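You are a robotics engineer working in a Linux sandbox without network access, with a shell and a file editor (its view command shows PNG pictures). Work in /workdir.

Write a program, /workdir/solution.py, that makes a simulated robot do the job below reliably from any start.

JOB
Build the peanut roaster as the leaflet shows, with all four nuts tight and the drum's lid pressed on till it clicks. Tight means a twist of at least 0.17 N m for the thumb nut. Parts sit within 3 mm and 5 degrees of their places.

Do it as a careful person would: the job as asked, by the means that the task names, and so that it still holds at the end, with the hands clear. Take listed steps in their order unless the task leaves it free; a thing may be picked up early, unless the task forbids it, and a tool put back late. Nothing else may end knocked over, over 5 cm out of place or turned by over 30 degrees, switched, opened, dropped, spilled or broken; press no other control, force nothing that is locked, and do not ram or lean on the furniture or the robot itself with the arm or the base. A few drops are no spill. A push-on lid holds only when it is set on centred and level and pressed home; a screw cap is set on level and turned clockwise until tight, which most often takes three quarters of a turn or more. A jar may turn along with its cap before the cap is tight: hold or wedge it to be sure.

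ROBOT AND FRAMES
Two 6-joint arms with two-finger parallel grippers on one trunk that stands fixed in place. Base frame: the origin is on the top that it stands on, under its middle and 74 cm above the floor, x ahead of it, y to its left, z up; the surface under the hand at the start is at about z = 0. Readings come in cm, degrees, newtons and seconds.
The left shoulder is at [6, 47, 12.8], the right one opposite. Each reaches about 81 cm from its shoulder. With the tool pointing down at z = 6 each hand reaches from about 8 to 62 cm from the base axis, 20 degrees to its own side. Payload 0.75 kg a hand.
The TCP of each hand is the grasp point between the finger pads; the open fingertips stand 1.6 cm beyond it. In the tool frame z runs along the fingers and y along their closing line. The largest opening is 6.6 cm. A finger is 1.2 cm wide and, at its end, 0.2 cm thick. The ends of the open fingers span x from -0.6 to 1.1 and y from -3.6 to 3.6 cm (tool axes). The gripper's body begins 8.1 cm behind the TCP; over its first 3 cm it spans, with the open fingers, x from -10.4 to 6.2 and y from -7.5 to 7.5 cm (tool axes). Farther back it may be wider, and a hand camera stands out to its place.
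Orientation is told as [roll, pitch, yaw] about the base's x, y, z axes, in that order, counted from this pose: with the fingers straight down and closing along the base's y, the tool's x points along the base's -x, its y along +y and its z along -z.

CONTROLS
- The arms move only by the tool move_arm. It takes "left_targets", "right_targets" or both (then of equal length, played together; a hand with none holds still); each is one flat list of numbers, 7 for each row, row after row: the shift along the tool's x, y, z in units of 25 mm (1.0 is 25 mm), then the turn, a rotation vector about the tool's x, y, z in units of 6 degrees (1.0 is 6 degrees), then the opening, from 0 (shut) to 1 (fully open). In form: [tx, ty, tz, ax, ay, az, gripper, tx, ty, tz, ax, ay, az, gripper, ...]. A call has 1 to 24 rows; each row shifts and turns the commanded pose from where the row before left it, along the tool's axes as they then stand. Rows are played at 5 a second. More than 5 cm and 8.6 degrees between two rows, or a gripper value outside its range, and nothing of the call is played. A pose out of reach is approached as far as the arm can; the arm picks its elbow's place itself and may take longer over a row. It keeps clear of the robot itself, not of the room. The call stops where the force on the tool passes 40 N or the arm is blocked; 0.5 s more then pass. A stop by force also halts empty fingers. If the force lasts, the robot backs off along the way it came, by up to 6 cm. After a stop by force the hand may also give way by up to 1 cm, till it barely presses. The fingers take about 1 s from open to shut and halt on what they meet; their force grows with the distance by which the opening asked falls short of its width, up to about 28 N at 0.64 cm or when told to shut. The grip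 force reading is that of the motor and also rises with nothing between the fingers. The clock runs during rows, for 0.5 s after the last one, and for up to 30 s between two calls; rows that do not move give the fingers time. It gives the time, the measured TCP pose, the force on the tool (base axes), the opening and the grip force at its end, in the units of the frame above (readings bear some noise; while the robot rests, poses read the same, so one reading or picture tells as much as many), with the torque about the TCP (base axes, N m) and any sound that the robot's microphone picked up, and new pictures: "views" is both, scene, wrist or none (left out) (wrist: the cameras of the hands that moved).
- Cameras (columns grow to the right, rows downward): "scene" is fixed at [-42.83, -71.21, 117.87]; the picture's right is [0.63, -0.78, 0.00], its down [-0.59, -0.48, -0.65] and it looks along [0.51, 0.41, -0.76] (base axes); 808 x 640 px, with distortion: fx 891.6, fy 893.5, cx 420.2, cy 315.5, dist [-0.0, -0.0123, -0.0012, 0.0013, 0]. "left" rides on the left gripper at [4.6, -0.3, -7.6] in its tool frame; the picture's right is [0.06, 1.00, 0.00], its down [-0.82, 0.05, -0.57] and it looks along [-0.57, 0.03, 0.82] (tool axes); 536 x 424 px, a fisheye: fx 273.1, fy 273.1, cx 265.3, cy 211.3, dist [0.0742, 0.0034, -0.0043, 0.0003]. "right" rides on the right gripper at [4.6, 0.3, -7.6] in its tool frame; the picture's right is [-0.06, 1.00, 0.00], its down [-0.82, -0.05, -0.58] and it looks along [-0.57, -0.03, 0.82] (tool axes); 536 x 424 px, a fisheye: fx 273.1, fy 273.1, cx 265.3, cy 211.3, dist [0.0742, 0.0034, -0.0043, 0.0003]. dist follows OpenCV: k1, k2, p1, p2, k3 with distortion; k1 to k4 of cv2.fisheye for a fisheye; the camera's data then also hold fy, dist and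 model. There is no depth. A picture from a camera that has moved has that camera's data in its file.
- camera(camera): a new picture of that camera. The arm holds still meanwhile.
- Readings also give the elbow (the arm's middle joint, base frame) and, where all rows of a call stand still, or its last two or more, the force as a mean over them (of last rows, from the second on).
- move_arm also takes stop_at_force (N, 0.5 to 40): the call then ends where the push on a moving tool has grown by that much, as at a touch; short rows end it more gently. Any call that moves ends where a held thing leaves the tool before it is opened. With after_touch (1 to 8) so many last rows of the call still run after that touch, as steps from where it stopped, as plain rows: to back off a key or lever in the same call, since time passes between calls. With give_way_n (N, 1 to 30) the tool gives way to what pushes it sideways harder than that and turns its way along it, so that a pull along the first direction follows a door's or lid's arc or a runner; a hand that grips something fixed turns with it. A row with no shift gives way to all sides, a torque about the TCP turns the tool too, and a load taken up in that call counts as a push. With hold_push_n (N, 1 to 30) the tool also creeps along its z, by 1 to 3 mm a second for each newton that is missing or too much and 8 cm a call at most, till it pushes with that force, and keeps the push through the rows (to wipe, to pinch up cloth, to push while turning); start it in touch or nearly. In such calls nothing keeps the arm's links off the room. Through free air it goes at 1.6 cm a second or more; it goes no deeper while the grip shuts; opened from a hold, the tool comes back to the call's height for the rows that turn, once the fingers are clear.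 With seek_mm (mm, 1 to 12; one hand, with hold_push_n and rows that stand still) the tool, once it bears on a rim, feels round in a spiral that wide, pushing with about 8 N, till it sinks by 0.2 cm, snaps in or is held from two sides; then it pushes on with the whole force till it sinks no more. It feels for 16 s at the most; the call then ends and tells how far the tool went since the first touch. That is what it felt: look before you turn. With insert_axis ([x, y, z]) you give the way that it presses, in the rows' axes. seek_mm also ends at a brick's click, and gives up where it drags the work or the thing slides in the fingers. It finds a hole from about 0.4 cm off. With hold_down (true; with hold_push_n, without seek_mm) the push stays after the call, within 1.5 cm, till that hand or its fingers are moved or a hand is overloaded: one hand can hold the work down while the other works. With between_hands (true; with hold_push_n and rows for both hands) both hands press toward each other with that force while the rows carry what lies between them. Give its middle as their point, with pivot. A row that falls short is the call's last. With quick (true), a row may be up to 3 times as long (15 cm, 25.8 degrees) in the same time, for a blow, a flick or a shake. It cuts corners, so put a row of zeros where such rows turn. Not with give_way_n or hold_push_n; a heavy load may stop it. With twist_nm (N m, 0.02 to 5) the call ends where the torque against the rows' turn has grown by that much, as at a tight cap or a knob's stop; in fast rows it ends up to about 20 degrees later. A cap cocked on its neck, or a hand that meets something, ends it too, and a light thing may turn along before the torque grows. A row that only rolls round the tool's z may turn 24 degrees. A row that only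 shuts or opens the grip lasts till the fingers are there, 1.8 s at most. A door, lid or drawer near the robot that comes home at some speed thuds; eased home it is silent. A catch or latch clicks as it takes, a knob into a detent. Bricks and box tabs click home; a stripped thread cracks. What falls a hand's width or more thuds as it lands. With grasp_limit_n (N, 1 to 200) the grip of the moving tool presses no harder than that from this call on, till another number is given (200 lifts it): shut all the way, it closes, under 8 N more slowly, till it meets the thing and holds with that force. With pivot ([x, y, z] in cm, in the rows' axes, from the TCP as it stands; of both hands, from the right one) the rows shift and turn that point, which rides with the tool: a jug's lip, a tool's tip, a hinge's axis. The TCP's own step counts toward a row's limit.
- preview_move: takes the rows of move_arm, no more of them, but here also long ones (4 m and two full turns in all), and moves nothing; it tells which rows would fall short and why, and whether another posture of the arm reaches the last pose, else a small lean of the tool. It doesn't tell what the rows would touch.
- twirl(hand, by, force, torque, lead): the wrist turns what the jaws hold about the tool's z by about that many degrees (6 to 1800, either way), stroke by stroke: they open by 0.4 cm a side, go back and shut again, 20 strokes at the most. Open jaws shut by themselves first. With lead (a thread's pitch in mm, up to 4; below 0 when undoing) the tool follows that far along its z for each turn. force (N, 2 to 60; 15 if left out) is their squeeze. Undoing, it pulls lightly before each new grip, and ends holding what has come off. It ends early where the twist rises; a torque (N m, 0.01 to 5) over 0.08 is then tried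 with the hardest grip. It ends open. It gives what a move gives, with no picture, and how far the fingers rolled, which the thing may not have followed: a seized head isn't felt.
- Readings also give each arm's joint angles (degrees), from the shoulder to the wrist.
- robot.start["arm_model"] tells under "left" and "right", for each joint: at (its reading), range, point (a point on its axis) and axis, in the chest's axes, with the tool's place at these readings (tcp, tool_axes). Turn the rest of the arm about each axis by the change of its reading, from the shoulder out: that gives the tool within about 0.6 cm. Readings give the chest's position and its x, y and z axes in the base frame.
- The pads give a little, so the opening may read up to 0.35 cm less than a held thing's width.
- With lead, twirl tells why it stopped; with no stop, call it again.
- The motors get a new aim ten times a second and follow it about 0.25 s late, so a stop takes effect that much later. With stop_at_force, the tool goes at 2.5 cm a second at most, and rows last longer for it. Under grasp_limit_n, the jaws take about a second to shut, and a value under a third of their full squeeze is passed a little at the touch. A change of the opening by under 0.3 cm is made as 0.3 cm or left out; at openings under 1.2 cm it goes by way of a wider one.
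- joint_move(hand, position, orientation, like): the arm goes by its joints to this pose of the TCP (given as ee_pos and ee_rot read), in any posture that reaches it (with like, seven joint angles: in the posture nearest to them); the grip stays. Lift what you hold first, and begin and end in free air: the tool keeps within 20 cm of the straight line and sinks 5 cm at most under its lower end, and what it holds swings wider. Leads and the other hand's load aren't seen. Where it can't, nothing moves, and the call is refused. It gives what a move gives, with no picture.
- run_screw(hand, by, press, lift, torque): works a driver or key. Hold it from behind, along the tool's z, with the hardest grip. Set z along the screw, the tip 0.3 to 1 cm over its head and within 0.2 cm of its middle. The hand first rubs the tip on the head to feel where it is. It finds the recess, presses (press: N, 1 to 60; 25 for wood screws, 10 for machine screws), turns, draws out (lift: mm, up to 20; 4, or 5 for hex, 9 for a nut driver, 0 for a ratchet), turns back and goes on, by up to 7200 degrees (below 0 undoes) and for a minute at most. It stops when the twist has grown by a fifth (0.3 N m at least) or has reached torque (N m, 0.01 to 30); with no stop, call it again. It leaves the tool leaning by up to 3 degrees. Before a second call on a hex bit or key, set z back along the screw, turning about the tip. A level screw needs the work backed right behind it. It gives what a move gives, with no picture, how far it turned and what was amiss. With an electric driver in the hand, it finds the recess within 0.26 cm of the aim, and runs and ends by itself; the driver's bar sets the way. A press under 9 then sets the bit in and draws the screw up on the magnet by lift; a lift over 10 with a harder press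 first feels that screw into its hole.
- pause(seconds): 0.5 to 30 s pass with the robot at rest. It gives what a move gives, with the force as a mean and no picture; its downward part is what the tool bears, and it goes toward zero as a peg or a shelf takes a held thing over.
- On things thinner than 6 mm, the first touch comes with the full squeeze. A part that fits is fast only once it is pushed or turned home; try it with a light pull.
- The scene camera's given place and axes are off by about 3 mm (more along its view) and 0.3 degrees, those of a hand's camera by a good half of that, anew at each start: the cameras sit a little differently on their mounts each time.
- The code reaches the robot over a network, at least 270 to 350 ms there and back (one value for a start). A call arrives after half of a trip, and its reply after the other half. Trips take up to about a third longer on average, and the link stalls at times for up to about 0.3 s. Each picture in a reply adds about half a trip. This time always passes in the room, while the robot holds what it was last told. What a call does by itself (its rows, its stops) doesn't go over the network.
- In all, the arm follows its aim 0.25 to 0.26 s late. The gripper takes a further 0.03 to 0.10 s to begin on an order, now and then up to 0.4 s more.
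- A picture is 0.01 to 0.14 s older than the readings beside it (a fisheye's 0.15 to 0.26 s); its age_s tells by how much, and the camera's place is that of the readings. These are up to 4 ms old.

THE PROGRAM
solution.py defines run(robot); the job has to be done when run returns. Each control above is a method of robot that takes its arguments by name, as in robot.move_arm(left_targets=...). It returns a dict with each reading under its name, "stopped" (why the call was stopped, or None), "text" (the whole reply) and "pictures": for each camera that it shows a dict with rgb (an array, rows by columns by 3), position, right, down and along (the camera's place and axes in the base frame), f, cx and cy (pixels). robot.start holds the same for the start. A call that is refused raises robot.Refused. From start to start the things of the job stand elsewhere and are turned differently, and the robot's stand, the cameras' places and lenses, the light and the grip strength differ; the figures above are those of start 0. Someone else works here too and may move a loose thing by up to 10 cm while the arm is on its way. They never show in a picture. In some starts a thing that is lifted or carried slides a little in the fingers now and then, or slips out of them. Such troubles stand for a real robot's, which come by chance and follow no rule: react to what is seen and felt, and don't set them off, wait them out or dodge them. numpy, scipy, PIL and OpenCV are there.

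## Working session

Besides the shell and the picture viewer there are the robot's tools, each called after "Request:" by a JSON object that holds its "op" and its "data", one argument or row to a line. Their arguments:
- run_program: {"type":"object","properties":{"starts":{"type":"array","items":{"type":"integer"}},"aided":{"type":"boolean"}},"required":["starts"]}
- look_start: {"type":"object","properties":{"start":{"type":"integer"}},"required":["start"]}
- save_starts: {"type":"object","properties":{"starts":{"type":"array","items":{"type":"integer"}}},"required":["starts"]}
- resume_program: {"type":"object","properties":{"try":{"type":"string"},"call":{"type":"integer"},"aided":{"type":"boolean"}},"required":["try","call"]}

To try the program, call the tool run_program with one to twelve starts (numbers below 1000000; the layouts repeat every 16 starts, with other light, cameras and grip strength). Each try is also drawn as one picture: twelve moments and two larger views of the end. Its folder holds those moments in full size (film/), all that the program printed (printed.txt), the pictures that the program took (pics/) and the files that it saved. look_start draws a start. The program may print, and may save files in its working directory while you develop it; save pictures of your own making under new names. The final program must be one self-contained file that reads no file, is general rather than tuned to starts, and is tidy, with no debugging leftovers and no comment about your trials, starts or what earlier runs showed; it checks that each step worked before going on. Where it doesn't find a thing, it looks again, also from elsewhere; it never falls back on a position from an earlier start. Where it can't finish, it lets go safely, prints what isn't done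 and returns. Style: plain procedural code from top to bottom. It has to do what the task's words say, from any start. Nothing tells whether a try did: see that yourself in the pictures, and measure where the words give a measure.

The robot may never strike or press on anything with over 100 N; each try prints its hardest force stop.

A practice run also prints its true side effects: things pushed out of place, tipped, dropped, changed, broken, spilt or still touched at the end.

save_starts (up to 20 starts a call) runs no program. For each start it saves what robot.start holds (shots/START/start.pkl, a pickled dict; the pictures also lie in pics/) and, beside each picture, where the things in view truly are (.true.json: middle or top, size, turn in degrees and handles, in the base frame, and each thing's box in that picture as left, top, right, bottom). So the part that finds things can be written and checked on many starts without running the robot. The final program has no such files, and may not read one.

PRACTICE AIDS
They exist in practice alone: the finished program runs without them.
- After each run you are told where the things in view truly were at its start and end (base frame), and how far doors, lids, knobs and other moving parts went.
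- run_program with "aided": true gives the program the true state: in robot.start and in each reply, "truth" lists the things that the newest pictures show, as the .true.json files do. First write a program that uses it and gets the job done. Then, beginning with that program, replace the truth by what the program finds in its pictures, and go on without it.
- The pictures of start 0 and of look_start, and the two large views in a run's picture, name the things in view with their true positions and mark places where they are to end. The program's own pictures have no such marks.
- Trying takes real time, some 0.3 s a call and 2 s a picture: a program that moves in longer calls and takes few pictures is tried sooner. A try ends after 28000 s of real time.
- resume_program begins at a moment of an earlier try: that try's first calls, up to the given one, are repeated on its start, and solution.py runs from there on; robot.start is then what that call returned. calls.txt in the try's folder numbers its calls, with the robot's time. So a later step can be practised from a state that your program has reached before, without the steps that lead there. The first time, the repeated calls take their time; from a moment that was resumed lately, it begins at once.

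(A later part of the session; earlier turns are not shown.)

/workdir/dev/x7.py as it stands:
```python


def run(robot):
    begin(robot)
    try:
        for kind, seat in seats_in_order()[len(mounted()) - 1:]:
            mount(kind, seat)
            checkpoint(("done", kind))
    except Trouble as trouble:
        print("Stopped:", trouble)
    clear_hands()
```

```bash
cd /workdir && wc -l src/*.py dev/x7.py && cat src/k_build.py
```

```text
   238 src/a_geom.py
   110 src/b_models.py
    88 src/c_kin.py
   172 src/d_see.py
   178 src/e_move.py
    87 src/f_survey.py
   273 src/g_find.py
   442 src/h_plan.py
   530 src/i_act.py
   182 src/j_fit.py
   357 src/k_build.py
    11 dev/x7.py
  2668 total


# ---------------------------------------------------------------- the nuts

NUT_DOWN, PITCH = 6.98, 0.1
NUT_OPEN, NUT_LIGHT = 3.3, 2.0
TIGHT = 0.3
ROLL = np.array([0, 0, 0, 0, 0, 1.0])


def work_wrist(hand, steps):
    """Send the hand through pairs of a change of its joint aims and an opening; raises Trouble at a stop."""
    arm, rows = ARMS[hand], []
    for change, opening in steps:
        rows += [*np.round(pose_step(inv(tool_at(hand, arm["aim"])) @ tool_at(hand, arm["aim"] + change)) / ROW_UNITS, 7), opening / OPEN]
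        arm.update(aim=arm["aim"] + change, opening=opening)
    if call("move_arm", views="none", **{hand + "_targets": [float(number) for number in rows]})["stopped"]:
        lose_aim(hand)
        raise Trouble("the %s hand was stopped at a nut" % hand)


def twist_now(hand):
    """The torque against a clockwise turn, in N m."""
    return ROBOT["reply"][hand + "_ft_torque"][2]


def turning_grasp(nut):
    """The hand and the tool pose that can best turn the nut, with the fingers closing across the bridge."""
    over = pose(nut["pose"][:3, 3] + 2.2 * UP) @ spin(z=heading(base()["pose"][:3, 0]))
    choices = [(hand, over @ spin(z=yaw) @ pose(turn=DOWN) @ shift(x=-0.2)) for hand in HANDS for yaw in (90, -90)]

    def effort(choice):
        tools = np.array([choice[1] @ spin(z=side * 45) for side in (-1, 1)])
        return strain(choice[0], tools).sum()

    return min(choices, key=effort)


def new_grip(hand, back, place, opening):
    """The steps that open the fingers, bring the tool nearer to this place, turn it back and grip again."""
    miss = place - tool_now(hand)[:3, 3]
    miss[:2] *= norm(miss[:2]) > 0.15
    nudge = joints_to(hand, shift(*np.clip(0.5 * miss, -0.15, 0.15)) @ tool_now(hand)) - read_joints(hand)
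    return [(0, NUT_OPEN), (nudge, NUT_OPEN)] + [(-back / 4 * ROLL, NUT_OPEN)] * 4 + [(0, opening)]


def screw_down(hand, nut):
    """Run the nut down by quarter turns with a light grip, then draw it tight in small steps with a firm one."""
    height, turned, stud = nut["seat"][2, 3], 45, nut["pose"][:3, 3] * [1, 1, 0]

    def place():
        return stud + (height + 2.0) * UP - 0.2 * tool_now(hand)[:3, 0]

    work_wrist(hand, [(22.5 * ROLL, NUT_OPEN)] * 2)
    while height > NUT_DOWN + 0.9 * PITCH and twist_now(hand) < 0.15:
        work_wrist(hand, new_grip(hand, 90, place(), NUT_LIGHT) + [(22.5 * ROLL, NUT_LIGHT)] * 4)
        height -= PITCH / 4
    state(hand, nut, "s%.2f" % nut["seat"][2, 3])
    height = NUT_DOWN
    for _ in range(12):
        work_wrist(hand, new_grip(hand, turned + 40, place(), 0))
        turned, twist = -40, 0
        if width_now(hand) < 1.8:
            raise Trouble("the fingers missed the nut")
        while turned < (30 if twist < 0.15 else 44):
            step = 15 if twist < 0.1 else 7 if twist < 0.2 else 4
            work_wrist(hand, [(step * ROLL, 0)])
            turned, twist = turned + step, twist_now(hand)
            if twist > 0.1: state(hand, nut, "t%d,%d" % (_, turned))
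            if twist > TIGHT:
                return
    raise Trouble("the nut is not yet tight")


def state(hand, nut, tag):
    r = ROBOT["reply"]
    note(tag, apply(inv(tool_now(hand)), nut["pose"][:3, 3])[:2], tool_now(hand)[2, 3] - 1.5, "lead", (ARMS[hand]["aim"] - read_joints(hand))[5], "Tz", r[hand + "_ft_torque"][2], "w", width_now(hand), r[hand + "_finger_force"],
         [(t["foot_top_z"][0], t["yaw"]) for t in r.get("truth") or [] if "nut" in t["name"] and norm(t["centre"] - nut["pose"][:3, 3]) < 3], [(t["centre"][:2], t["yaw"]) for t in r.get("truth") or [] if "base" in t["name"]], [l for l in r["text"].split("\n") if "heard" in l])


def tighten(nut):
    """Screw a nut that sits on its stud tight, and see that it has gone down."""
    hand, tool = turning_grasp(nut)
    make_way(hand, [joints_to(hand, tool)])
    ARMS[hand]["opening"] = NUT_OPEN
    travel(hand, joints_to(hand, shift(z=4.5) @ tool))
    try:
        if not reach_for(hand, nut, {"frame": inv(nut["pose"]) @ tool}, 3 * UP):
            raise Trouble("the fingers did not get round the nut")
        screw_down(hand, nut)
    finally:
        set_fingers(hand, NUT_OPEN)
        rise(hand, 6)
        measure_nut(nut)
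    if nut["seat"][2, 3] > NUT_DOWN + 0.25:
        raise Trouble("the nut has not gone down")


def measure_nut(nut):
    """Find how high the nut sits on its stud."""
    views, seat = [look(hand) for hand in HANDS], nut.pop("seat")
    register(views, [(SHAPES["nut"], nut["pose"])])
    starts = [base()["pose"] @ shift(*nut["meant"][:2, 3], height) for height in (NUT_DOWN, 7.3, 7.6)]
    fit = max((refit(views, nut, (0.08, 0.08, 0.3, 1, 1, 1), start) for start in starts), key=lambda fit: fit["score"])
    note("NUT HEIGHT", fit["pose"][2, 3], fit["score"])
    if fit["score"] < 0.25:
        mark_lost(nut)
        raise Trouble("the nut is not on its stud")
    nut.update(pose=fit["pose"], seat=inv(base()["pose"]) @ fit["pose"])


# ---------------------------------------------------------------- the lid

LID_SEAT = shift(z=5.15)


def has_snapped():
    return "snap" in ROBOT["heard"] or "click" in ROBOT["heard"]


def press_lid(hand, target):
    """Press the lid on, harder and harder, while keeping it over the axle; tells whether it snapped in."""
    drift = np.zeros(2)
    for depth in np.arange(0.5, 4.6, 0.4):
        pressed = move(hand, [joints_to(hand, tool_for(hand, target @ shift(*-drift, -depth)))], 0.4)
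        note("  press", depth, offset(hand, target), ROBOT["reply"][hand + "_ft_force"], ROBOT["heard"], drum_truth())
        if has_snapped() or not pressed or norm(ROBOT["reply"][hand + "_ft_force"]) > 35:
            break
        drift = np.clip(drift + 0.8 * offset(hand, target)[:2], -1, 1)
    move(hand, [joints_to(hand, tool_for(hand, shift(z=-0.2) @ target))], 0.8)
    if has_snapped():
        roll_upright(hand, 30)
    return has_snapped()


def drum_truth():
    return [t["tilt"] for t in ROBOT["reply"].get("truth") or [] if "drum" in t["name"]]


def the_drum():
    return next(thing for thing in WORLD["things"] if thing["kind"] == "drum")


def drum_upright():
    """The pose of the drum in its bearings, with the neck straight up."""
    along = unit(the_drum()["pose"][:3, 0])
    across = unit(np.cross(UP, along))
    return pose(the_drum()["pose"][:3, 3], np.c_[along, across, np.cross(along, across)])


def drum_roll(point):
    """How far the drum is rolled where its lid is at this point."""
    _, across, up = apply(inv(drum_upright()), point)
    return np.degrees(np.arctan2(-across, up))


def fit_drum(views, shape, lid=None):
    """Find how the drum is rolled in its bearings; gives the roll."""
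    drum = the_drum()
    starts = [drum["pose"] @ spin(x=roll) for roll in sorted(range(-42, 43, 6), key=abs)]
    blockers = blockers_near(known_but(drum, lid), drum["pose"][:3, 3], 12)
    drum["pose"] = best_fit(views, shape, starts, (0.2, 0.2, 0.1, 6, 0.5, 0.5), blockers)["pose"]
    return drum_roll(apply(drum["pose"], 5 * UP))


def right_drum(drum):
    """Roll the bare drum upright in its bearings, by its neck."""
    roll = drum_roll(apply(drum["pose"], 5 * UP))
    for _ in range(4):
        note("DRUM", roll, drum_truth())
        plan = plan_for(drum, targets_for("drum", drum_upright()))
        if abs(roll) < 3 or plan["cost"] == np.inf:
            break
        axle = drum_upright()
        if take(drum, plan):
            hand, start = plan["hand"], drum_roll(apply(drum["pose"], 5 * UP))
            rolls = np.linspace(0, drum_roll(apply(plan["target"], 5 * UP)) - start, 8)
            move(hand, list(joints_to(hand, np.array([shift(z=-0.15) @ axle @ spin(x=roll) @ inv(axle) @ tool_now(hand) for roll in rolls]))), 1.0)
            let_go(plan)
        check_seated(drum, drum["meant"])
        roll = drum_roll(apply(drum["pose"], 5 * UP))
    if abs(roll) > 10:
        raise Trouble("the drum does not stand upright")


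def roll_upright(hand, swing):
    """Roll the drum upright by the lid's knob, so that its axle lies against one side of the bearings.

    With its lid the drum is top-heavy, and would else roll through the bearings' play.
    """
    lid, axle = ARMS[hand]["held"]["part"], drum_upright()
    carried_along()
    tool = spin(x=-drum_roll(lid["pose"][:3, 3])) @ inv(axle) @ tool_now(hand)

    def joints_at(rolls):
        return joints_to(hand, np.array([shift(z=-0.15) @ axle @ spin(x=roll) @ tool for roll in rolls]))

    side = min((-1, 1), key=lambda side: strain(hand, axle @ spin(x=-side * swing) @ tool))
    move(hand, list(joints_at(side * np.r_[np.linspace(0, -swing, 6), np.linspace(-swing, -2, 6)])), 1.0)
    for roll in np.arange(-1, 10, 1.0):
        carried_along()
        note("  roll", side, side * drum_roll(lid["pose"][:3, 3]), drum_truth(), ROBOT["reply"][hand + "_ft_force"])
        if side * drum_roll(lid["pose"][:3, 3]) > 1.5:
            break
        move(hand, list(joints_at([side * roll])), 1.0)


def measure_lid(lid):
    """Find how the drum is rolled and see that the lid is on its neck; gives the roll."""
    views, drum = [look(hand) for hand in HANDS], the_drum()
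    lid.pop("seat", None)
    register(views, [(SHAPES["lid"], lid["pose"])])
    fit_drum(views, joined([(SHAPES["drum"], np.eye(4)), (SHAPES["lid"], LID_SEAT)]), lid)
    drum["seat"] = inv(base()["pose"]) @ drum["pose"]
    fit = refit(views, lid, (0.3, 0.3, 0.3, 3, 3, 3), drum["pose"] @ LID_SEAT)
    miss = pose_step(inv(drum["pose"] @ LID_SEAT) @ fit["pose"])
    note("LID", fit["score"], miss, drum_roll(fit["pose"][:3, 3]), drum_roll(apply(drum["pose"], 5 * UP)), drum_truth())
    if fit["score"] < 0.3 or norm(miss[:3]) > 0.4:
        mark_lost(lid)
        raise Trouble("the lid is not on the drum")
    lid.update(pose=fit["pose"], seat=inv(base()["pose"]) @ fit["pose"])
    return drum_roll(lid["pose"][:3, 3])


def settle_drum(lid):
    """See that the drum stays upright with its lid on, and else set it so."""
    for swing in (30, 36, 42, None):
        call("pause", seconds=3)
        if abs(measure_lid(lid)) < 4:
            return
        if swing:
            plan = plan_for(lid, [nearest_target("lid", drum_upright() @ LID_SEAT, lid["pose"])], False)
            if plan["cost"] < np.inf and take(lid, plan):
                roll_upright(plan["hand"], swing)
                let_go(plan)
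    print("The drum does not stay upright.")


# ---------------------------------------------------------------- the job


def check_seated(part, seat):
    """Look at a part that has been let go, and raise Trouble unless it sits in its seat."""
    kind, views = part["kind"], [look(hand) for hand in HANDS]
    part.pop("seat", None)
    register(views, [(SHAPES[kind], part["pose"])])
    part["pose"] = target = nearest_target(kind, seat_now(kind, seat, views), part["pose"])
    if kind == "drum":
        target = target @ spin(x=-drum_roll(apply(target, 5 * UP))) @ spin(x=fit_drum(views, SHAPES["drum"]))
    fit = refit(views, part, (0.3, 0.3, 0.3, 3, 3, 3))
    miss = pose_step(inv(target) @ fit["pose"])
    note("RESULT", kind, fit["score"], round(fit["length"]), miss)
    if fit["score"] < 0.3 or norm(miss[:3]) > (0.5 if kind in ("drum", "nut") else 0.25) or norm(miss[3:]) > (10 if kind == "nut" else 5):
        mark_lost(part)
        raise Trouble("the %s does not sit right" % kind)
    on_base = inv(base()["pose"]) @ fit["pose"]
    part.update(pose=fit["pose"], seat=on_base, meant=seat if kind == "drum" else nearest_target(kind, seat, on_base))


def is_home(hand, seat, watched):
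    """Whether the cameras show the held part in its seat."""
    miss = offset(hand, observe(hand, seat, watched))
    return norm(miss[:2]) < 0.4 and miss[2] < min(0.45, ENTRY[ARMS[hand]["held"]["part"]["kind"]])


def insert(part, plan, seat):
    """Set a held part into its seat and let go."""
    hand, kind = plan["hand"], part["kind"]
    aimed, watched = approach(hand, plan, seat)
    ROBOT["heard"], home = "", False
    try:
        target = feel_in(hand, seat, aimed, watched)
        if target is not None:
            home = press_lid(hand, target) if kind == "lid" else push_home(hand, target) and is_home(hand, seat, watched)
    finally:
        if not home and ARMS[hand]["held"]:
            ARMS[hand]["held"]["failures"] += 1
            rise(hand, max(ENTRY[kind] + 3 - offset(hand, aimed)[2], 2))
        elif not home:
            rise(hand, LIFT + 1)
    if not home:
        raise Trouble("the %s did not go in" % kind)
    let_go(plan)
    if kind != "lid":
        part["pose"] = target
        check_seated(part, seat)


def lies_in_seat(part, seat):
    """Whether a part that was lost has been found in its seat, and the lid has been heard to snap in."""
    kind = part["kind"]
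    frame = the_drum()["pose"] @ LID_SEAT if kind == "lid" else base()["pose"] @ seat
    miss = pose_step(inv(nearest_target(kind, frame, part["pose"])) @ part["pose"])
    miss[2] *= kind != "nut" or not -0.9 < miss[2] < 0
    return norm(miss[:3]) < 0.4 and norm(miss[3:]) < 10 and (has_snapped() if kind == "lid" else part.get("doubts", 0) < 2)


def next_leg(kind, seat):
    """Take a part of this kind one leg of its way to the seat; gives the part once it sits there."""
    targets = targets_for(kind, base()["pose"] @ seat)
    part = next((arm["held"]["part"] for arm in ARMS.values() if arm["held"]), None)
    if part is None:
        find_lost(kind)
        for part in loose_parts(kind):
            if lies_in_seat(part, seat):
                if kind != "lid":
                    part["doubts"] = part.get("doubts", 0) + 1
                    check_seated(part, seat)
                return part
        part, plan = easiest(kind, targets)
        if part is None:
            note("DRAG", kind)
            return drag(loose_parts(kind)[0])
        note("PICK", kind, plan["hand"], part["pose"][:3, 3], plan["cost"], "final" if plan.get("final") else "handover" if "meeting" in plan else "stopover", "w", plan["grasp"]["width"])
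        pick(part, plan)
    plan = plan_for(part, targets)
    if plan["cost"] == np.inf or ARMS[holder_of(part)]["held"]["failures"] > 4:
        set_aside(holder_of(part))
    elif "meeting" in plan:
        hand_over(part, plan)
    elif plan["final"]:
        insert(part, plan, seat)
        return part
    else:
        put_down(part, plan)
    return None


def mount(kind, seat):
    """Bring a part of this kind to the seat and make it fast, trying again after each mishap."""
    part, finish = None, {"nut": tighten, "drum": right_drum, "lid": settle_drum}.get(kind, lambda part: None)
    unseen = 0
    for _ in range(24):
        try:
            part = part if part and "seat" in part else next_leg(kind, seat)
            if part:
                return finish(part)
        except Trouble as trouble:
            note("TROUBLE", trouble)
            dump()
            unseen += "to be seen" in str(trouble)
            if unseen > 1:
                raise
    raise Trouble("no %s could be fitted" % kind)


def clear_hands():
    """Put down what is still held and take both arms out of the way."""
    for hand in HANDS:
        for _ in range(3):
            try:
                if ARMS[hand]["held"]:
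                    set_aside(hand)
                travel(hand, PARK * SIGNS[hand])
                break
            except Trouble as trouble:
                print("While clearing the %s hand: %s." % (hand, trouble))
```

```bash
cd /workdir && cat src/i_act.py
```

```text
# ---------------------------------------------------------------- the survey

SURVEY = np.array([[10, -15, 105, -20, 115, -15], [15, -15, 110, -25, 90, -60], [5, 25, 65, -20, 100, -85],
                   [25, -15, 110, -35, 65, -145], [35, 0, 95, 15, 105, 20], [50, 15, 75, -15, 60, -125],
                   [60, 15, 75, -10, 105, -30], [75, 10, 75, 0, 95, 75], [25, 30, 60, 35, 110, 70],
                   [25, 5, 100, 45, 60, 140], [55, -10, 95, 30, 65, 120]], float)
SURVEY_ORDER = {"left": (10, 9, 8, 7, 6, 5, 4, 0, 1, 2, 3, 0), "right": (0, 1, 2, 3, 0, 4, 5, 6, 7, 8, 9, 10)}


def survey():
    """Look over the table with both hands, calibrate them and find everything."""
    views = []
    drive({hand: [PARK * SIGNS[hand]] for hand in HANDS})
    for numbers in zip(*(SURVEY_ORDER[hand] for hand in HANDS)):
        drive({hand: [SURVEY[number] * SIGNS[hand]] for hand, number in zip(HANDS, numbers)})
        views += [look(hand) for hand in HANDS]
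    drive({hand: [PARK * SIGNS[hand]] for hand in HANDS})
    scene = look(None)
    things = WORLD["things"]
    things.append({"kind": "base", "pose": calibrate(views, scene), "seat": np.eye(4)})
    views.append(scene)
    WORLD["edge"] = find_table_edge(views)
    WORLD["wall"] = WORLD["edge"] + 2.5
    things.append(find_leaflet(views, things))
    things += [find_board("rack", -1, views, things), find_board("cradle", 1, views, things)]
    things += find_racked_panels(things[2], views, things)
    for kind, count in COUNTS.items():
        tried = {}
        for _ in range(count - len(loose_parts(kind))):
            found = find_part(kind, views, known_but(), False, tried) or find_part(kind, views, known_but(), True, tried)
            things.append(found or {"kind": kind, "pose": np.eye(4), "lost": "anywhere"})


# ---------------------------------------------------------------- carrying


def base():
    return WORLD["things"][0]


def carried_along():
    """Bring the poses of held parts up to date."""
    for hand, arm in ARMS.items():
        if arm["held"]:
            arm["held"]["part"]["pose"] = tool_now(hand) @ arm["held"]["grip"]


def mark_lost(part):
    """Note that the part has to be looked for near its last pose."""
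    part.pop("seat", None)
    part["lost"] = "near"


def check_grip(hand):
    """Raise Trouble where the part has left the fingers."""
    held = ARMS[hand]["held"]
    carried_along()
    if held and (width_now(hand) < held["shut"] - max(0.12, 0.3 * held["shut"]) or "left the tool" in str(ROBOT["reply"]["stopped"])):
        ARMS[hand]["held"] = None
        mark_lost(held["part"])
        raise Trouble("the %s slipped out" % held["part"]["kind"])


def make_way(hand, goals):
    """Send the other arm off where it stands near this one at any of these joint readings."""
    other = other_hand(hand)
    bodies = arm_bodies(other, read_joints(other))
    if min(clearance(arm_bodies(hand, q), bodies, 4) for q in goals) < 4:
        travel(other, PARK * SIGNS[other])


def back_off(hand, corners):
    """Go back a little along a way on which the arm has met something, and keep farther off from now on."""
    WORLD["bumps"] += 1
    WORLD["wall"] -= 1.0 * (hand == "left" and "upper arm" in ROBOT["reply"]["stopped"])
    steps = [corners[0]] + short_rows(hand, corners[0], corners[1:], 2.0)
    reached = np.abs(np.array(steps) - read_joints(hand)).max(axis=1).argmin()
    move(hand, steps[max(reached - 4, 0):max(reached, 1)][::-1], 2.0, learnt=False)


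def travel(hand, goal):
    """Take the arm by a free way to the joint readings goal."""
    if ARMS[hand]["astray"]:
        regain_aim(hand)
    try:
        corners = route(hand, goal)
    except Trouble:
        other = other_hand(hand)
        if ARMS[other]["held"] or np.abs(read_joints(other) - PARK * SIGNS[other]).max() < 5:
            raise
        move(other, route(other, PARK * SIGNS[other]), learnt=False)
        corners = route(hand, goal)
    ARMS[hand]["lag"], start = np.zeros(6), read_joints(hand)
    arrived = move(hand, corners)
    check_grip(hand)
    if not arrived:
        reason = ROBOT["reply"]["stopped"]
        if reason:
            back_off(hand, [start] + corners)
        raise Trouble("the %s arm did not arrive: %s" % (hand, reason or "out of reach"))
    learn_lag(hand, 0.6)


def rise(hand, height, stride=2.0):
    """Lift the hand, straight up as far as it can."""
    move(hand, [lifted(hand, read_joints(hand), share * height) for share in (0.25, 0.5, 0.75, 1)], stride, learnt=False)
    check_grip(hand)


def withdraw(hand, way):
    """Take the open fingers off a part in this direction, and lift them."""
    if way[2] < 0.99:
        move(hand, line(hand, tool_now(hand), shift(*3 * way) @ tool_now(hand)), 1.5, learnt=False)
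    rise(hand, LIFT + 1)


def look_at_part(hand, part, doubt, reach):
    """Measure a part from the hand's camera; tells whether it is still about where it was."""
    kind, view, known = part["kind"], look(hand), known_but(part)
    shape, colour = SHAPES[kind], evidence(view, COLOURS[kind], known)
    blockers = blockers_near(known, part["pose"][:3, 3], shape["radius"] + 4)
    starts = [part["pose"], slide_jointly([view], [colour], shape, part["pose"], reach, [0], blockers)[1]]
    fit = best_fit([view], shape, starts, doubt, blockers, prior=part["pose"])
    merit = fit["score"] + 0.3 * colour_fit([view], [colour], shape, fit["pose"])
    note("look", kind, "merit", merit, fit["score"], "moved", pose_step(inv(part["pose"]) @ fit["pose"]))
    if merit > 0.5:
        part["pose"] = fit["pose"]
    return merit > 0.5


def grasp_miss(hand, part, grasp):
    return pose_step(inv(part["pose"] @ grasp["frame"]) @ tool_now(hand))


def reach_for(hand, part, grasp, back):
    """Bring the open fingers round the part, coming from this shift away; tells whether the part is still there."""
    for attempt in range(4):
        tool = part["pose"] @ grasp["frame"]
        start = shift(*(back * (1 if attempt == 0 else 0.6))) @ tool
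        move(hand, [joints_to(hand, shift(*back * 0.5) @ start)] * (attempt == 0) + [joints_to(hand, start)], 1.2)
        if attempt == 0:
            learn_lag(hand, 0.6)
        arrived = move(hand, line(hand, start, tool), 1.0)
        if not look_at_part(hand, part, [0.25, 0.25, 0.1, 1.5, 1.5, 3], 0.4):
            return False
        miss = grasp_miss(hand, part, grasp)
        note("reach", part["kind"], miss, ROBOT["reply"][hand + "_ft_force"])
        if not arrived or np.all(np.abs(miss[:3]) < [0.22, 0.3, 0.22]):
            break
        learn_lag(hand, 0.6)
    return norm(miss[:3]) < 0.7


def close_on(hand, part, grasp):
    """Shut the fingers on the part and check that they have it."""
    set_fingers(hand, 0)
    note("shut", part["kind"], width_now(hand), ROBOT["reply"][hand + "_finger_force"])
    if not -0.45 < width_now(hand) - grasp["width"] < 0.4 or width_now(hand) < 0.04:
        set_fingers(hand, grasp["width"] + 1.5)
        return False
    grip = inv(tool_now(hand)) @ part["pose"]
    miss = pose_step(grip @ grasp["frame"])
    grip = step_pose(miss * [1, 0, 1, 0, 1, 0]) @ inv(grasp["frame"])
    ARMS[hand]["held"] = dict(grasp, part=part, grip=grip, shut=width_now(hand), failures=0, origin=part["pose"])
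    return True


def go_above(hand, tool):
    """Take the open hand to where its camera looks down on this pose of the tool."""
    low, obstacles = joints_to(hand, tool), surroundings()
    ARMS[hand]["opening"] = OPEN
    heights = [lifted(hand, low, height) for height in (4.5, 7, 10, 13)]
    above = max(heights, key=lambda q: clearance(arm_bodies(hand, q), obstacles, 1))
    make_way(hand, [low, above])
    travel(hand, above)


def take(part, plan):
    """Shut the hand on a part by the planned grasp; tells whether it was there."""
    hand, grasp = plan["hand"], plan["grasp"]
    go_above(hand, shift(*2 * plan["way in"]) @ part["pose"] @ grasp["frame"])
    if not look_at_part(hand, part, [0.5, 0.5, 0.12, 3, 3, 5], 0.8):
        return False
    ARMS[hand]["opening"] = plan["opening"]
    if reach_for(hand, part, grasp, 3 * plan["way in"]):
        if grasp["shallow"]:
            move(hand, [joints_to(hand, shift(z=-0.45) @ part["pose"] @ grasp["frame"])], 0.5)
        if close_on(hand, part, grasp):
            return True
    withdraw(hand, plan["way in"])
    return False


def pick(part, plan):
    """Take a loose part and lift it."""
    part["misses"] = part.get("misses", 0) + 1
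    if not take(part, plan):
        mark_lost(part)
        raise Trouble("the %s was not where it had been seen" % part["kind"])
    part["misses"] = 0
    rise(plan["hand"], LIFT + 1)


def let_go(plan):
    carried_along()
    ARMS[plan["hand"]]["held"] = None
    set_fingers(plan["hand"], plan["release"])
    withdraw(plan["hand"], plan["way out"])


def check_slide(hand, grip):
    """Raise Trouble where the part has left this grip by so much that its way has to be planned anew."""
    held = ARMS[hand]["held"]
    change = pose_step(held["grip"] @ inv(grip))
    if norm(change[:3]) > 0.9 or norm(change[3:]) > 9:
        raise Trouble("the %s has slid in the fingers" % held["part"]["kind"])


def put_down(part, plan):
    """Set a held part down for a while."""
    hand, grip = plan["hand"], ARMS[plan["hand"]]["held"]["grip"]
    above = joints_to(hand, shift(z=LIFT) @ tool_for(hand, plan["target"]))
    make_way(hand, [above, joints_to(hand, tool_for(hand, plan["target"]))])
    travel(hand, above)
    measure_held(hand, [look(hand)])
    check_slide(hand, grip)
    tool = tool_for(hand, plan["target"])
    move(hand, line(hand, shift(z=LIFT) @ tool, shift(z=-0.25) @ tool), 1.0)
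    check_grip(hand)
    let_go(plan)
    part["pose"] = plan["target"]
    if plan["target"][2, 2] < 0.999:
        mark_lost(part)


def set_aside(hand):
    """Put down a part that cannot go on as it is held."""
    held = ARMS[hand]["held"]
    part = held["part"]
    turns = [pose(turn=DOWN) @ spin(y=lean) @ held["grip"] for lean in (0, -30, 30)]
    stops = [stop for place in free_spots(part, 3) for turn in turns for stop in stops_at(part, place, turn)]
    plan = plan_direct(part, picks_of(part, None), stops + [held["origin"]] * int(held["origin"][2, 3] < 9), False)
    if plan["cost"] == np.inf:
        raise Trouble("there is no place to put the %s down" % part["kind"])
    put_down(part, plan)
    mark_lost(part)


def drag(part):
    """Draw a part that cannot be taken into the open, with the shut fingers pressed on it."""
    hand, tool, aside = plan_drag(part)
    go_above(hand, shift(z=2) @ tool)
    tool = inv(part["pose"]) @ tool
    there = look_at_part(hand, part, [0.5, 0.5, 0.12, 3, 3, 5], 0.8)
    mark_lost(part)
    if there:
        over, pressed = (shift(z=height) @ part["pose"] @ tool for height in (3, -0.7))
        set_fingers(hand, 0)
        move(hand, [joints_to(hand, over)], 1.2)
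        move(hand, line(hand, over, pressed) + line(hand, pressed, shift(*aside) @ pressed), 0.5)
        rise(hand, LIFT + 1)
        part["pose"] = shift(*aside) @ part["pose"]


def hand_over(part, plan):
    """Pass a held part to the other hand."""
    giver, taker, grasp = plan["hand"], other_hand(plan["hand"]), plan["taken"]
    goal = joints_to(giver, tool_for(giver, plan["meeting"]))
    make_way(giver, [goal])
    travel(giver, goal)
    grip = ARMS[giver]["held"]["grip"]
    measure_held(giver, [look(giver)])
    check_slide(giver, grip)
    ARMS[taker]["opening"] = OPEN
    travel(taker, joints_to(taker, part["pose"] @ grasp["frame"] @ shift(z=-6)))
    check_grip(giver)
    given, back = ARMS[giver]["held"], -3 * (part["pose"] @ grasp["frame"])[:3, 2]
    taken = look_at_part(taker, part, [0.5, 0.5, 0.5, 3, 3, 3], 0.8)
    if taken:
        ARMS[taker]["opening"] = min(grasp["width"] + 2, OPEN)
        taken = reach_for(taker, part, grasp, back) and close_on(taker, part, grasp)
    leaver = giver if taken else taker
    if taken:
        ARMS[giver]["held"] = None
        set_fingers(giver, given["width"] + 1.5)
    move(leaver, line(leaver, tool_now(leaver), tool_now(leaver) @ shift(z=-5)), 1.5, learnt=False)
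    check_grip(other_hand(leaver))
    if not taken:
        given["failures"] += 1
        raise Trouble("the %s hand could not take the %s" % (taker, part["kind"]))


# ---------------------------------------------------------------- looking for lost parts


def watch_poses(hand, centre, elevations, distances):
    """Tool poses from which the hand's camera looks at the centre."""
    cameras = []
    for azimuth in range(0, 360, 20):
        for elevation in elevations:
            for distance in distances:
                facing = shift(*centre) @ spin(z=azimuth) @ spin(y=-elevation) @ shift(x=distance) @ spin(y=-90) @ spin(z=90)
                cameras += [facing @ spin(z=roll) @ spin(x=-14) for roll in range(0, 360, 45)]
    return np.array(cameras) @ inv(ARMS[hand]["mount"])


def visit(hand, q):
    """Take a free hand to these joint readings; tells whether it got there."""
    try:
        make_way(hand, [q])
        travel(hand, q)
    except Trouble:
        return False
    return True


def views_round(centre, elevations, distances):
    """Look at a place from three sides."""
    views, obstacles, hand = [], surroundings(), min(HANDS, key=lambda hand: norm(SHOULDERS[hand] - centre))
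    ARMS[hand]["opening"] = OPEN
    tools = watch_poses(hand, centre, elevations, distances)
    joints, sights = joints_to(hand, tools), unit(centre - (tools @ ARMS[hand]["mount"])[:, :3, 3])
    costs = strain(hand, tools) + sights[:, 2]
    for _ in range(3):
        _, at = cheapest(costs + np.abs(joints - read_joints(hand)).max(axis=1) / 150,
                         lambda number: 0 if clearance(arm_bodies(hand, joints[number]), obstacles, 4) >= 4 else np.inf)
        if at:
            views += [look(hand)] if visit(hand, joints[at]) else []
            costs = costs + 3 * np.exp(-(norm(sights - sights[at], axis=1) / 0.6) ** 2)
    return views


def views_all_over():
    """Go through the poses of the survey again, as far as they are free."""
    views = []
    for hand in HANDS:
        ARMS[hand]["opening"] = OPEN
        views += [look(hand) for q in SURVEY * SIGNS[hand] if clearance(arm_bodies(hand, q), surroundings(), 2) >= 2 and visit(hand, q)]
        visit(hand, PARK * SIGNS[hand])
    return views


def seek(part):
    """Look for a lost part: near its last place or, once that has failed, all over the table."""
    kind, views, found = part["kind"], [], None
    centre = middle_of(part) * [1, 1, 0] + 2 * UP
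    if part["lost"] == "anywhere":
        found = best_find(kind, views_all_over())
        centre = middle_of(found) if found else None
    for elevations, distances in (((50, 65, 80), (25, 30)), ((40, 55, 70), (22, 27, 34))) if centre is not None else ():
        views += views_round(centre, elevations, distances)
        found = best_find(kind, views) or found
        if found and is_sure(found, kind) and norm(middle_of(found) - centre) < 12:
            break
        centre = middle_of(found) if found else centre + [0.5, 0.5, 1]
    note("FOUND", kind, *((found["merit"], found["pose"][:3, 3], "tilt", angle_between(found["pose"][:3, 2], UP), truth_miss(found)) if found else ("nothing",)))
    part.update({"pose": found["pose"], "lost": None} if found else {"lost": "anywhere"})


def best_find(kind, views):
    """The likeliest part of this kind that the views and the scene camera show besides the known ones, or None."""
    views = views + [look(None)]
    found = [find_part(kind, views, known_but(), False, {})]
    if not found[0] or not is_sure(found[0], kind):
        found.append(find_part(kind, views, known_but(), True, {}))
    return max(filter(None, found), key=lambda fit: fit["merit"], default=None)


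def find_lost(kind):
    """Look for the lost parts of a kind; all over the table only when no other is at hand."""
    for where in ("near", "anywhere"):
        for part in WORLD["things"]:
            if part["kind"] == kind and part.get("lost") == where and (where == "near" or not loose_parts(kind)):
                seek(part)
    if not loose_parts(kind):
        raise Trouble("no %s is to be seen" % kind)


# ---------------------------------------------------------------- measuring at the roaster


def mounted():
    return [thing for thing in WORLD["things"] if "seat" in thing and not holder_of(thing)]


def post_watcher(holder, part, frame, ways):
    """Put the free hand where its camera sees the part at this pose and stays clear of the holder at the joint readings ways."""
    hand, shape = other_hand(holder), SHAPES[part["kind"]]
    points = apply(frame, shape["skin"][::max(1, len(shape["skin"]) // 60)])
    points = np.vstack([points, points - ENTRY[part["kind"]] * 0.3 * UP - UP * HOVER])
    centre, tool = points.mean(axis=0), true_tool(ARMS[holder]["errors"], holder, ways[0])
    ARMS[hand]["opening"] = OPEN
    tools = np.vstack([watch_poses(hand, centre, (25, 40, 55), (19, 24, 30)), [tool_now(hand)]])
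    joints, eyes = joints_to(hand, tools), (tools @ ARMS[hand]["mount"])[:, :3, 3]
    sight = unit(centre - eyes)
    costs = 0.3 * strain(hand, tools) + norm(centre - eyes, axis=1) / 10 - 1.0 * np.minimum(np.abs(sight @ tool[:3, int(part["kind"] != "nut")]), 0.7)
    costs += np.minimum(np.abs(joints - joints[-1]).max(axis=1) / 60, 0.5) + np.abs(joints - joints[-1]).max(axis=1) / 300
    near, arm = surroundings(), [each for q in ways + [read_joints(holder)] for each in arm_bodies(holder, q)]
    hiding = finger_frames(tool, ARMS[holder]["held"]["width"]) + [(PALM, tool)] + blockers_near(mounted(), centre, 10)

    def hindrance(number):
        view = {"camera": tools[number] @ ARMS[hand]["mount"], "robot": finger_frames(tools[number], OPEN), **ARMS[hand]["optics"]}
        shown = np.mean(in_picture(view, pixels_of(view, points), 25) & unhidden(view, points, hiding))
        bodies = arm_bodies(hand, joints[number])
        return 4 * (1 - shown) if shown > 0.1 and clearance(bodies, near, 2.5) >= 2.5 and clearance(bodies, arm, 3) >= 3 else np.inf

    for _ in range(3):
        _, at = cheapest(costs, hindrance, slack=0.9)
        if not at:
            break
        try:
            if at[0] < len(tools) - 1:
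                travel(hand, joints[at])
            return True
        except Trouble:
            costs[np.abs(joints - joints[at]).max(axis=1) < 25] = np.inf
    return False


def roaster_shape():
    """The base and all that is fixed on it."""
    return joined([(SHAPES[thing["kind"]], thing["seat"]) for thing in mounted() if thing["kind"] not in ("drum", "lid")])


def place_roaster(frame):
    for thing in mounted():
        thing["pose"] = frame @ thing["seat"]


def look_for_roaster(views, blockers):
    """Search a wider space for the roaster, and raise Trouble where it has been moved."""
    whole, before, views = roaster_shape(), base()["pose"], [look(None)] + views
    found = sorted((slide_jointly(views[:1], [None], whole, before @ spin(z=yaw), 11, [0], blockers) for yaw in range(-45, 46, 3)), key=lambda found: -found[0])
    starts = [slide_jointly(views, [None] * len(views), whole, frame, 1.2, [0], blockers)[1] for _, frame in found[:4]]
    fit = best_fit(views, whole, starts, [1, 1, 0.003, 0.01, 0.01, 3], blockers)
    change = pose_step(inv(before) @ fit["pose"])
    note("WIDE", fit["score"], change)
    if fit["score"] > 0.4 and (norm(change[:2]) > 1 or abs(change[5]) > 4):
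        place_roaster(fit["pose"])
        raise Trouble("the roaster has been moved")


def register(views, blockers):
    """Find the roaster in the views, and set their cameras right by it."""
    whole = roaster_shape()
    blockers = blockers + [(SHAPES[thing["kind"]], thing["pose"]) for thing in mounted() if thing["kind"] in ("drum", "lid")]
    starts = [base()["pose"], slide_jointly(views, [None] * len(views), whole, base()["pose"], 1.2, [0], blockers)[1]]
    fit = best_fit(views, whole, starts[int(norm(starts[0] - starts[1]) < 0.2):], [1, 1, 0.003, 0.01, 0.01, 3], blockers, spreads=(4, 3, 2, 1.5))
    note("base", fit["score"], pose_step(inv(base()["pose"]) @ fit["pose"])[[0, 1, 5]])
    if fit["score"] < 0.35:
        look_for_roaster(views, blockers)
    place_roaster(fit["pose"])
    for view in views:
        own = fit_shape([view], whole, fit["pose"], [0.15, 0.15, 0.15, 0.25, 0.25, 0.25], blockers, (3, 2, 1.5, 1, 1, 1))
        note("  cam", view["hand"], own["score"], round(own["length"]), pose_step(inv(fit["pose"]) @ own["pose"]))
        view["camera"] = fit["pose"] @ inv(own["pose"]) @ view["camera"]


def measure_held(hand, views, doubtful=True):
    """Find how the part lies in the fingers; if doubtful, it may also have swung far or be upside down."""
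    held, tool = ARMS[hand]["held"], tool_now(hand)
    part, expected, tip = held["part"], tool @ held["grip"], tool @ shift(0.35, 0, 1)
    shape, blockers = SHAPES[part["kind"]], blockers_near(known_but(part), expected[:3, 3], 12)
    maps = [evidence(view, COLOURS[part["kind"]], known_but(part)) for view in views]

    def fit_from(starts, prior):
        return best_fit(views, shape, starts, [0.6, 0.2, 0.6, 1, 10, 1], blockers, axes=tool[:3, :3], prior=prior)

    def swung(angles, reach):
        frames = [tip @ spin(y=angle) @ inv(tip) @ expected for angle in angles]
        slid = [slide_jointly(views, maps, shape, frame, reach, np.linspace(-reach, reach, 5), blockers) for frame in frames]
        return [frame for _, frame in sorted(slid, key=lambda found: -found[0])[:2]]

    fit = fit_from([expected] + swung((0, -5, 5, -10, 10, -18, 18, -30, 30), 0.65), expected)
    others = [fit_from([start], start) for start in swung(range(-96, 97, 6), 1.3)] if doubtful and fit["score"] < 0.42 else []
    if doubtful and part["kind"] in FLIPS:
        others.append(fit_from([fit["pose"] @ FLIPS[part["kind"]]], fit["pose"] @ FLIPS[part["kind"]]))
    note("held", part["kind"], fit["score"], round(fit["length"]), "grip change", pose_step(inv(tip) @ fit["pose"] @ inv(expected) @ tip), np.array([o["score"] for o in others]))
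    fit = max([dict(fit, score=fit["score"] + 0.07)] + others, key=lambda fit: fit["score"])
    held["grip"], part["pose"] = inv(tool) @ fit["pose"], fit["pose"]


def refit(views, thing, doubt=(0.2, 0.2, 0.2, 2, 2, 2), start=None):
    """Measure a thing on the roaster anew."""
    blockers = blockers_near(known_but(thing), thing["pose"][:3, 3], 12)
    return fit_shape(views, SHAPES[thing["kind"]], thing["pose"] if start is None else start, doubt, blockers, (2, 2, 1.5, 1, 1, 1))


def seat_now(kind, seat, views):
    """Where a part of this kind is to go, by the thing that takes it."""
    wanted = base()["pose"] @ seat
    hosts = [thing for thing in mounted() if thing["kind"] == HOSTS.get(kind, "base")]
    hosts = hosts if kind == "drum" else sorted(hosts, key=lambda thing: norm(thing["pose"][:3, 3] - wanted[:3, 3]))[:1]
    frames = [refit(views, host)["pose"] @ inv(host.get("meant", np.eye(4))) @ seat for host in hosts]
    if kind == "drum":
        ends = [apply(frame, apply(inv(seat) @ host["meant"], [0, 0, 1.33])) for frame, host in zip(frames, hosts)]
        return pose(np.mean(ends, axis=0), wanted[:3, :3]) @ spin(z=wrap(heading(ends[0] - ends[1]) - heading(wanted[:3, 0]), 180))
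    return frames[0] if kind == "lid" else pose(frames[0][:3, 3]) @ spin(z=heading(frames[0][:3, 0]))


HOVER = 1.0
HOSTS = {"bar": "pan", "bearing": "bridge", "drum": "bearing", "lid": "drum"}


def nearest_target(kind, seat, frame):
    """The pose in the seat that takes the least turn from this one."""
    if kind in ROUND:
        swing = np.cross(frame[:3, 2], seat[:3, 2])
        return pose(seat[:3, 3], spin(*np.degrees(np.arcsin(norm(swing))) * unit(swing))[:3, :3] @ frame[:3, :3])
    return max(targets_for(kind, seat), key=lambda target: np.trace(target[:3, :3].T @ frame[:3, :3]))


def miss_from(target, frame):
    """How a pose lies from the target: along it, across it and above it, and turned about these directions."""
    level = pose(target[:3, 3]) @ spin(z=heading(target[:3, 0]))
    return pose_step(inv(level) @ frame @ inv(target) @ level)


def observe(hand, seat, watched, doubtful=False):
    """Look at the held part and its seat; gives the pose that the part is to have."""
    part = ARMS[hand]["held"]["part"]
    carried_along()
    views = [look(each) for each in (hand, other_hand(hand))[:1 + watched]]
    register(views, [(SHAPES[part["kind"]], part["pose"])])
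    measure_held(hand, views, doubtful)
    target = nearest_target(part["kind"], seat_now(part["kind"], seat, views), part["pose"])
    note("  off", miss_from(target, part["pose"]))
    return target
```

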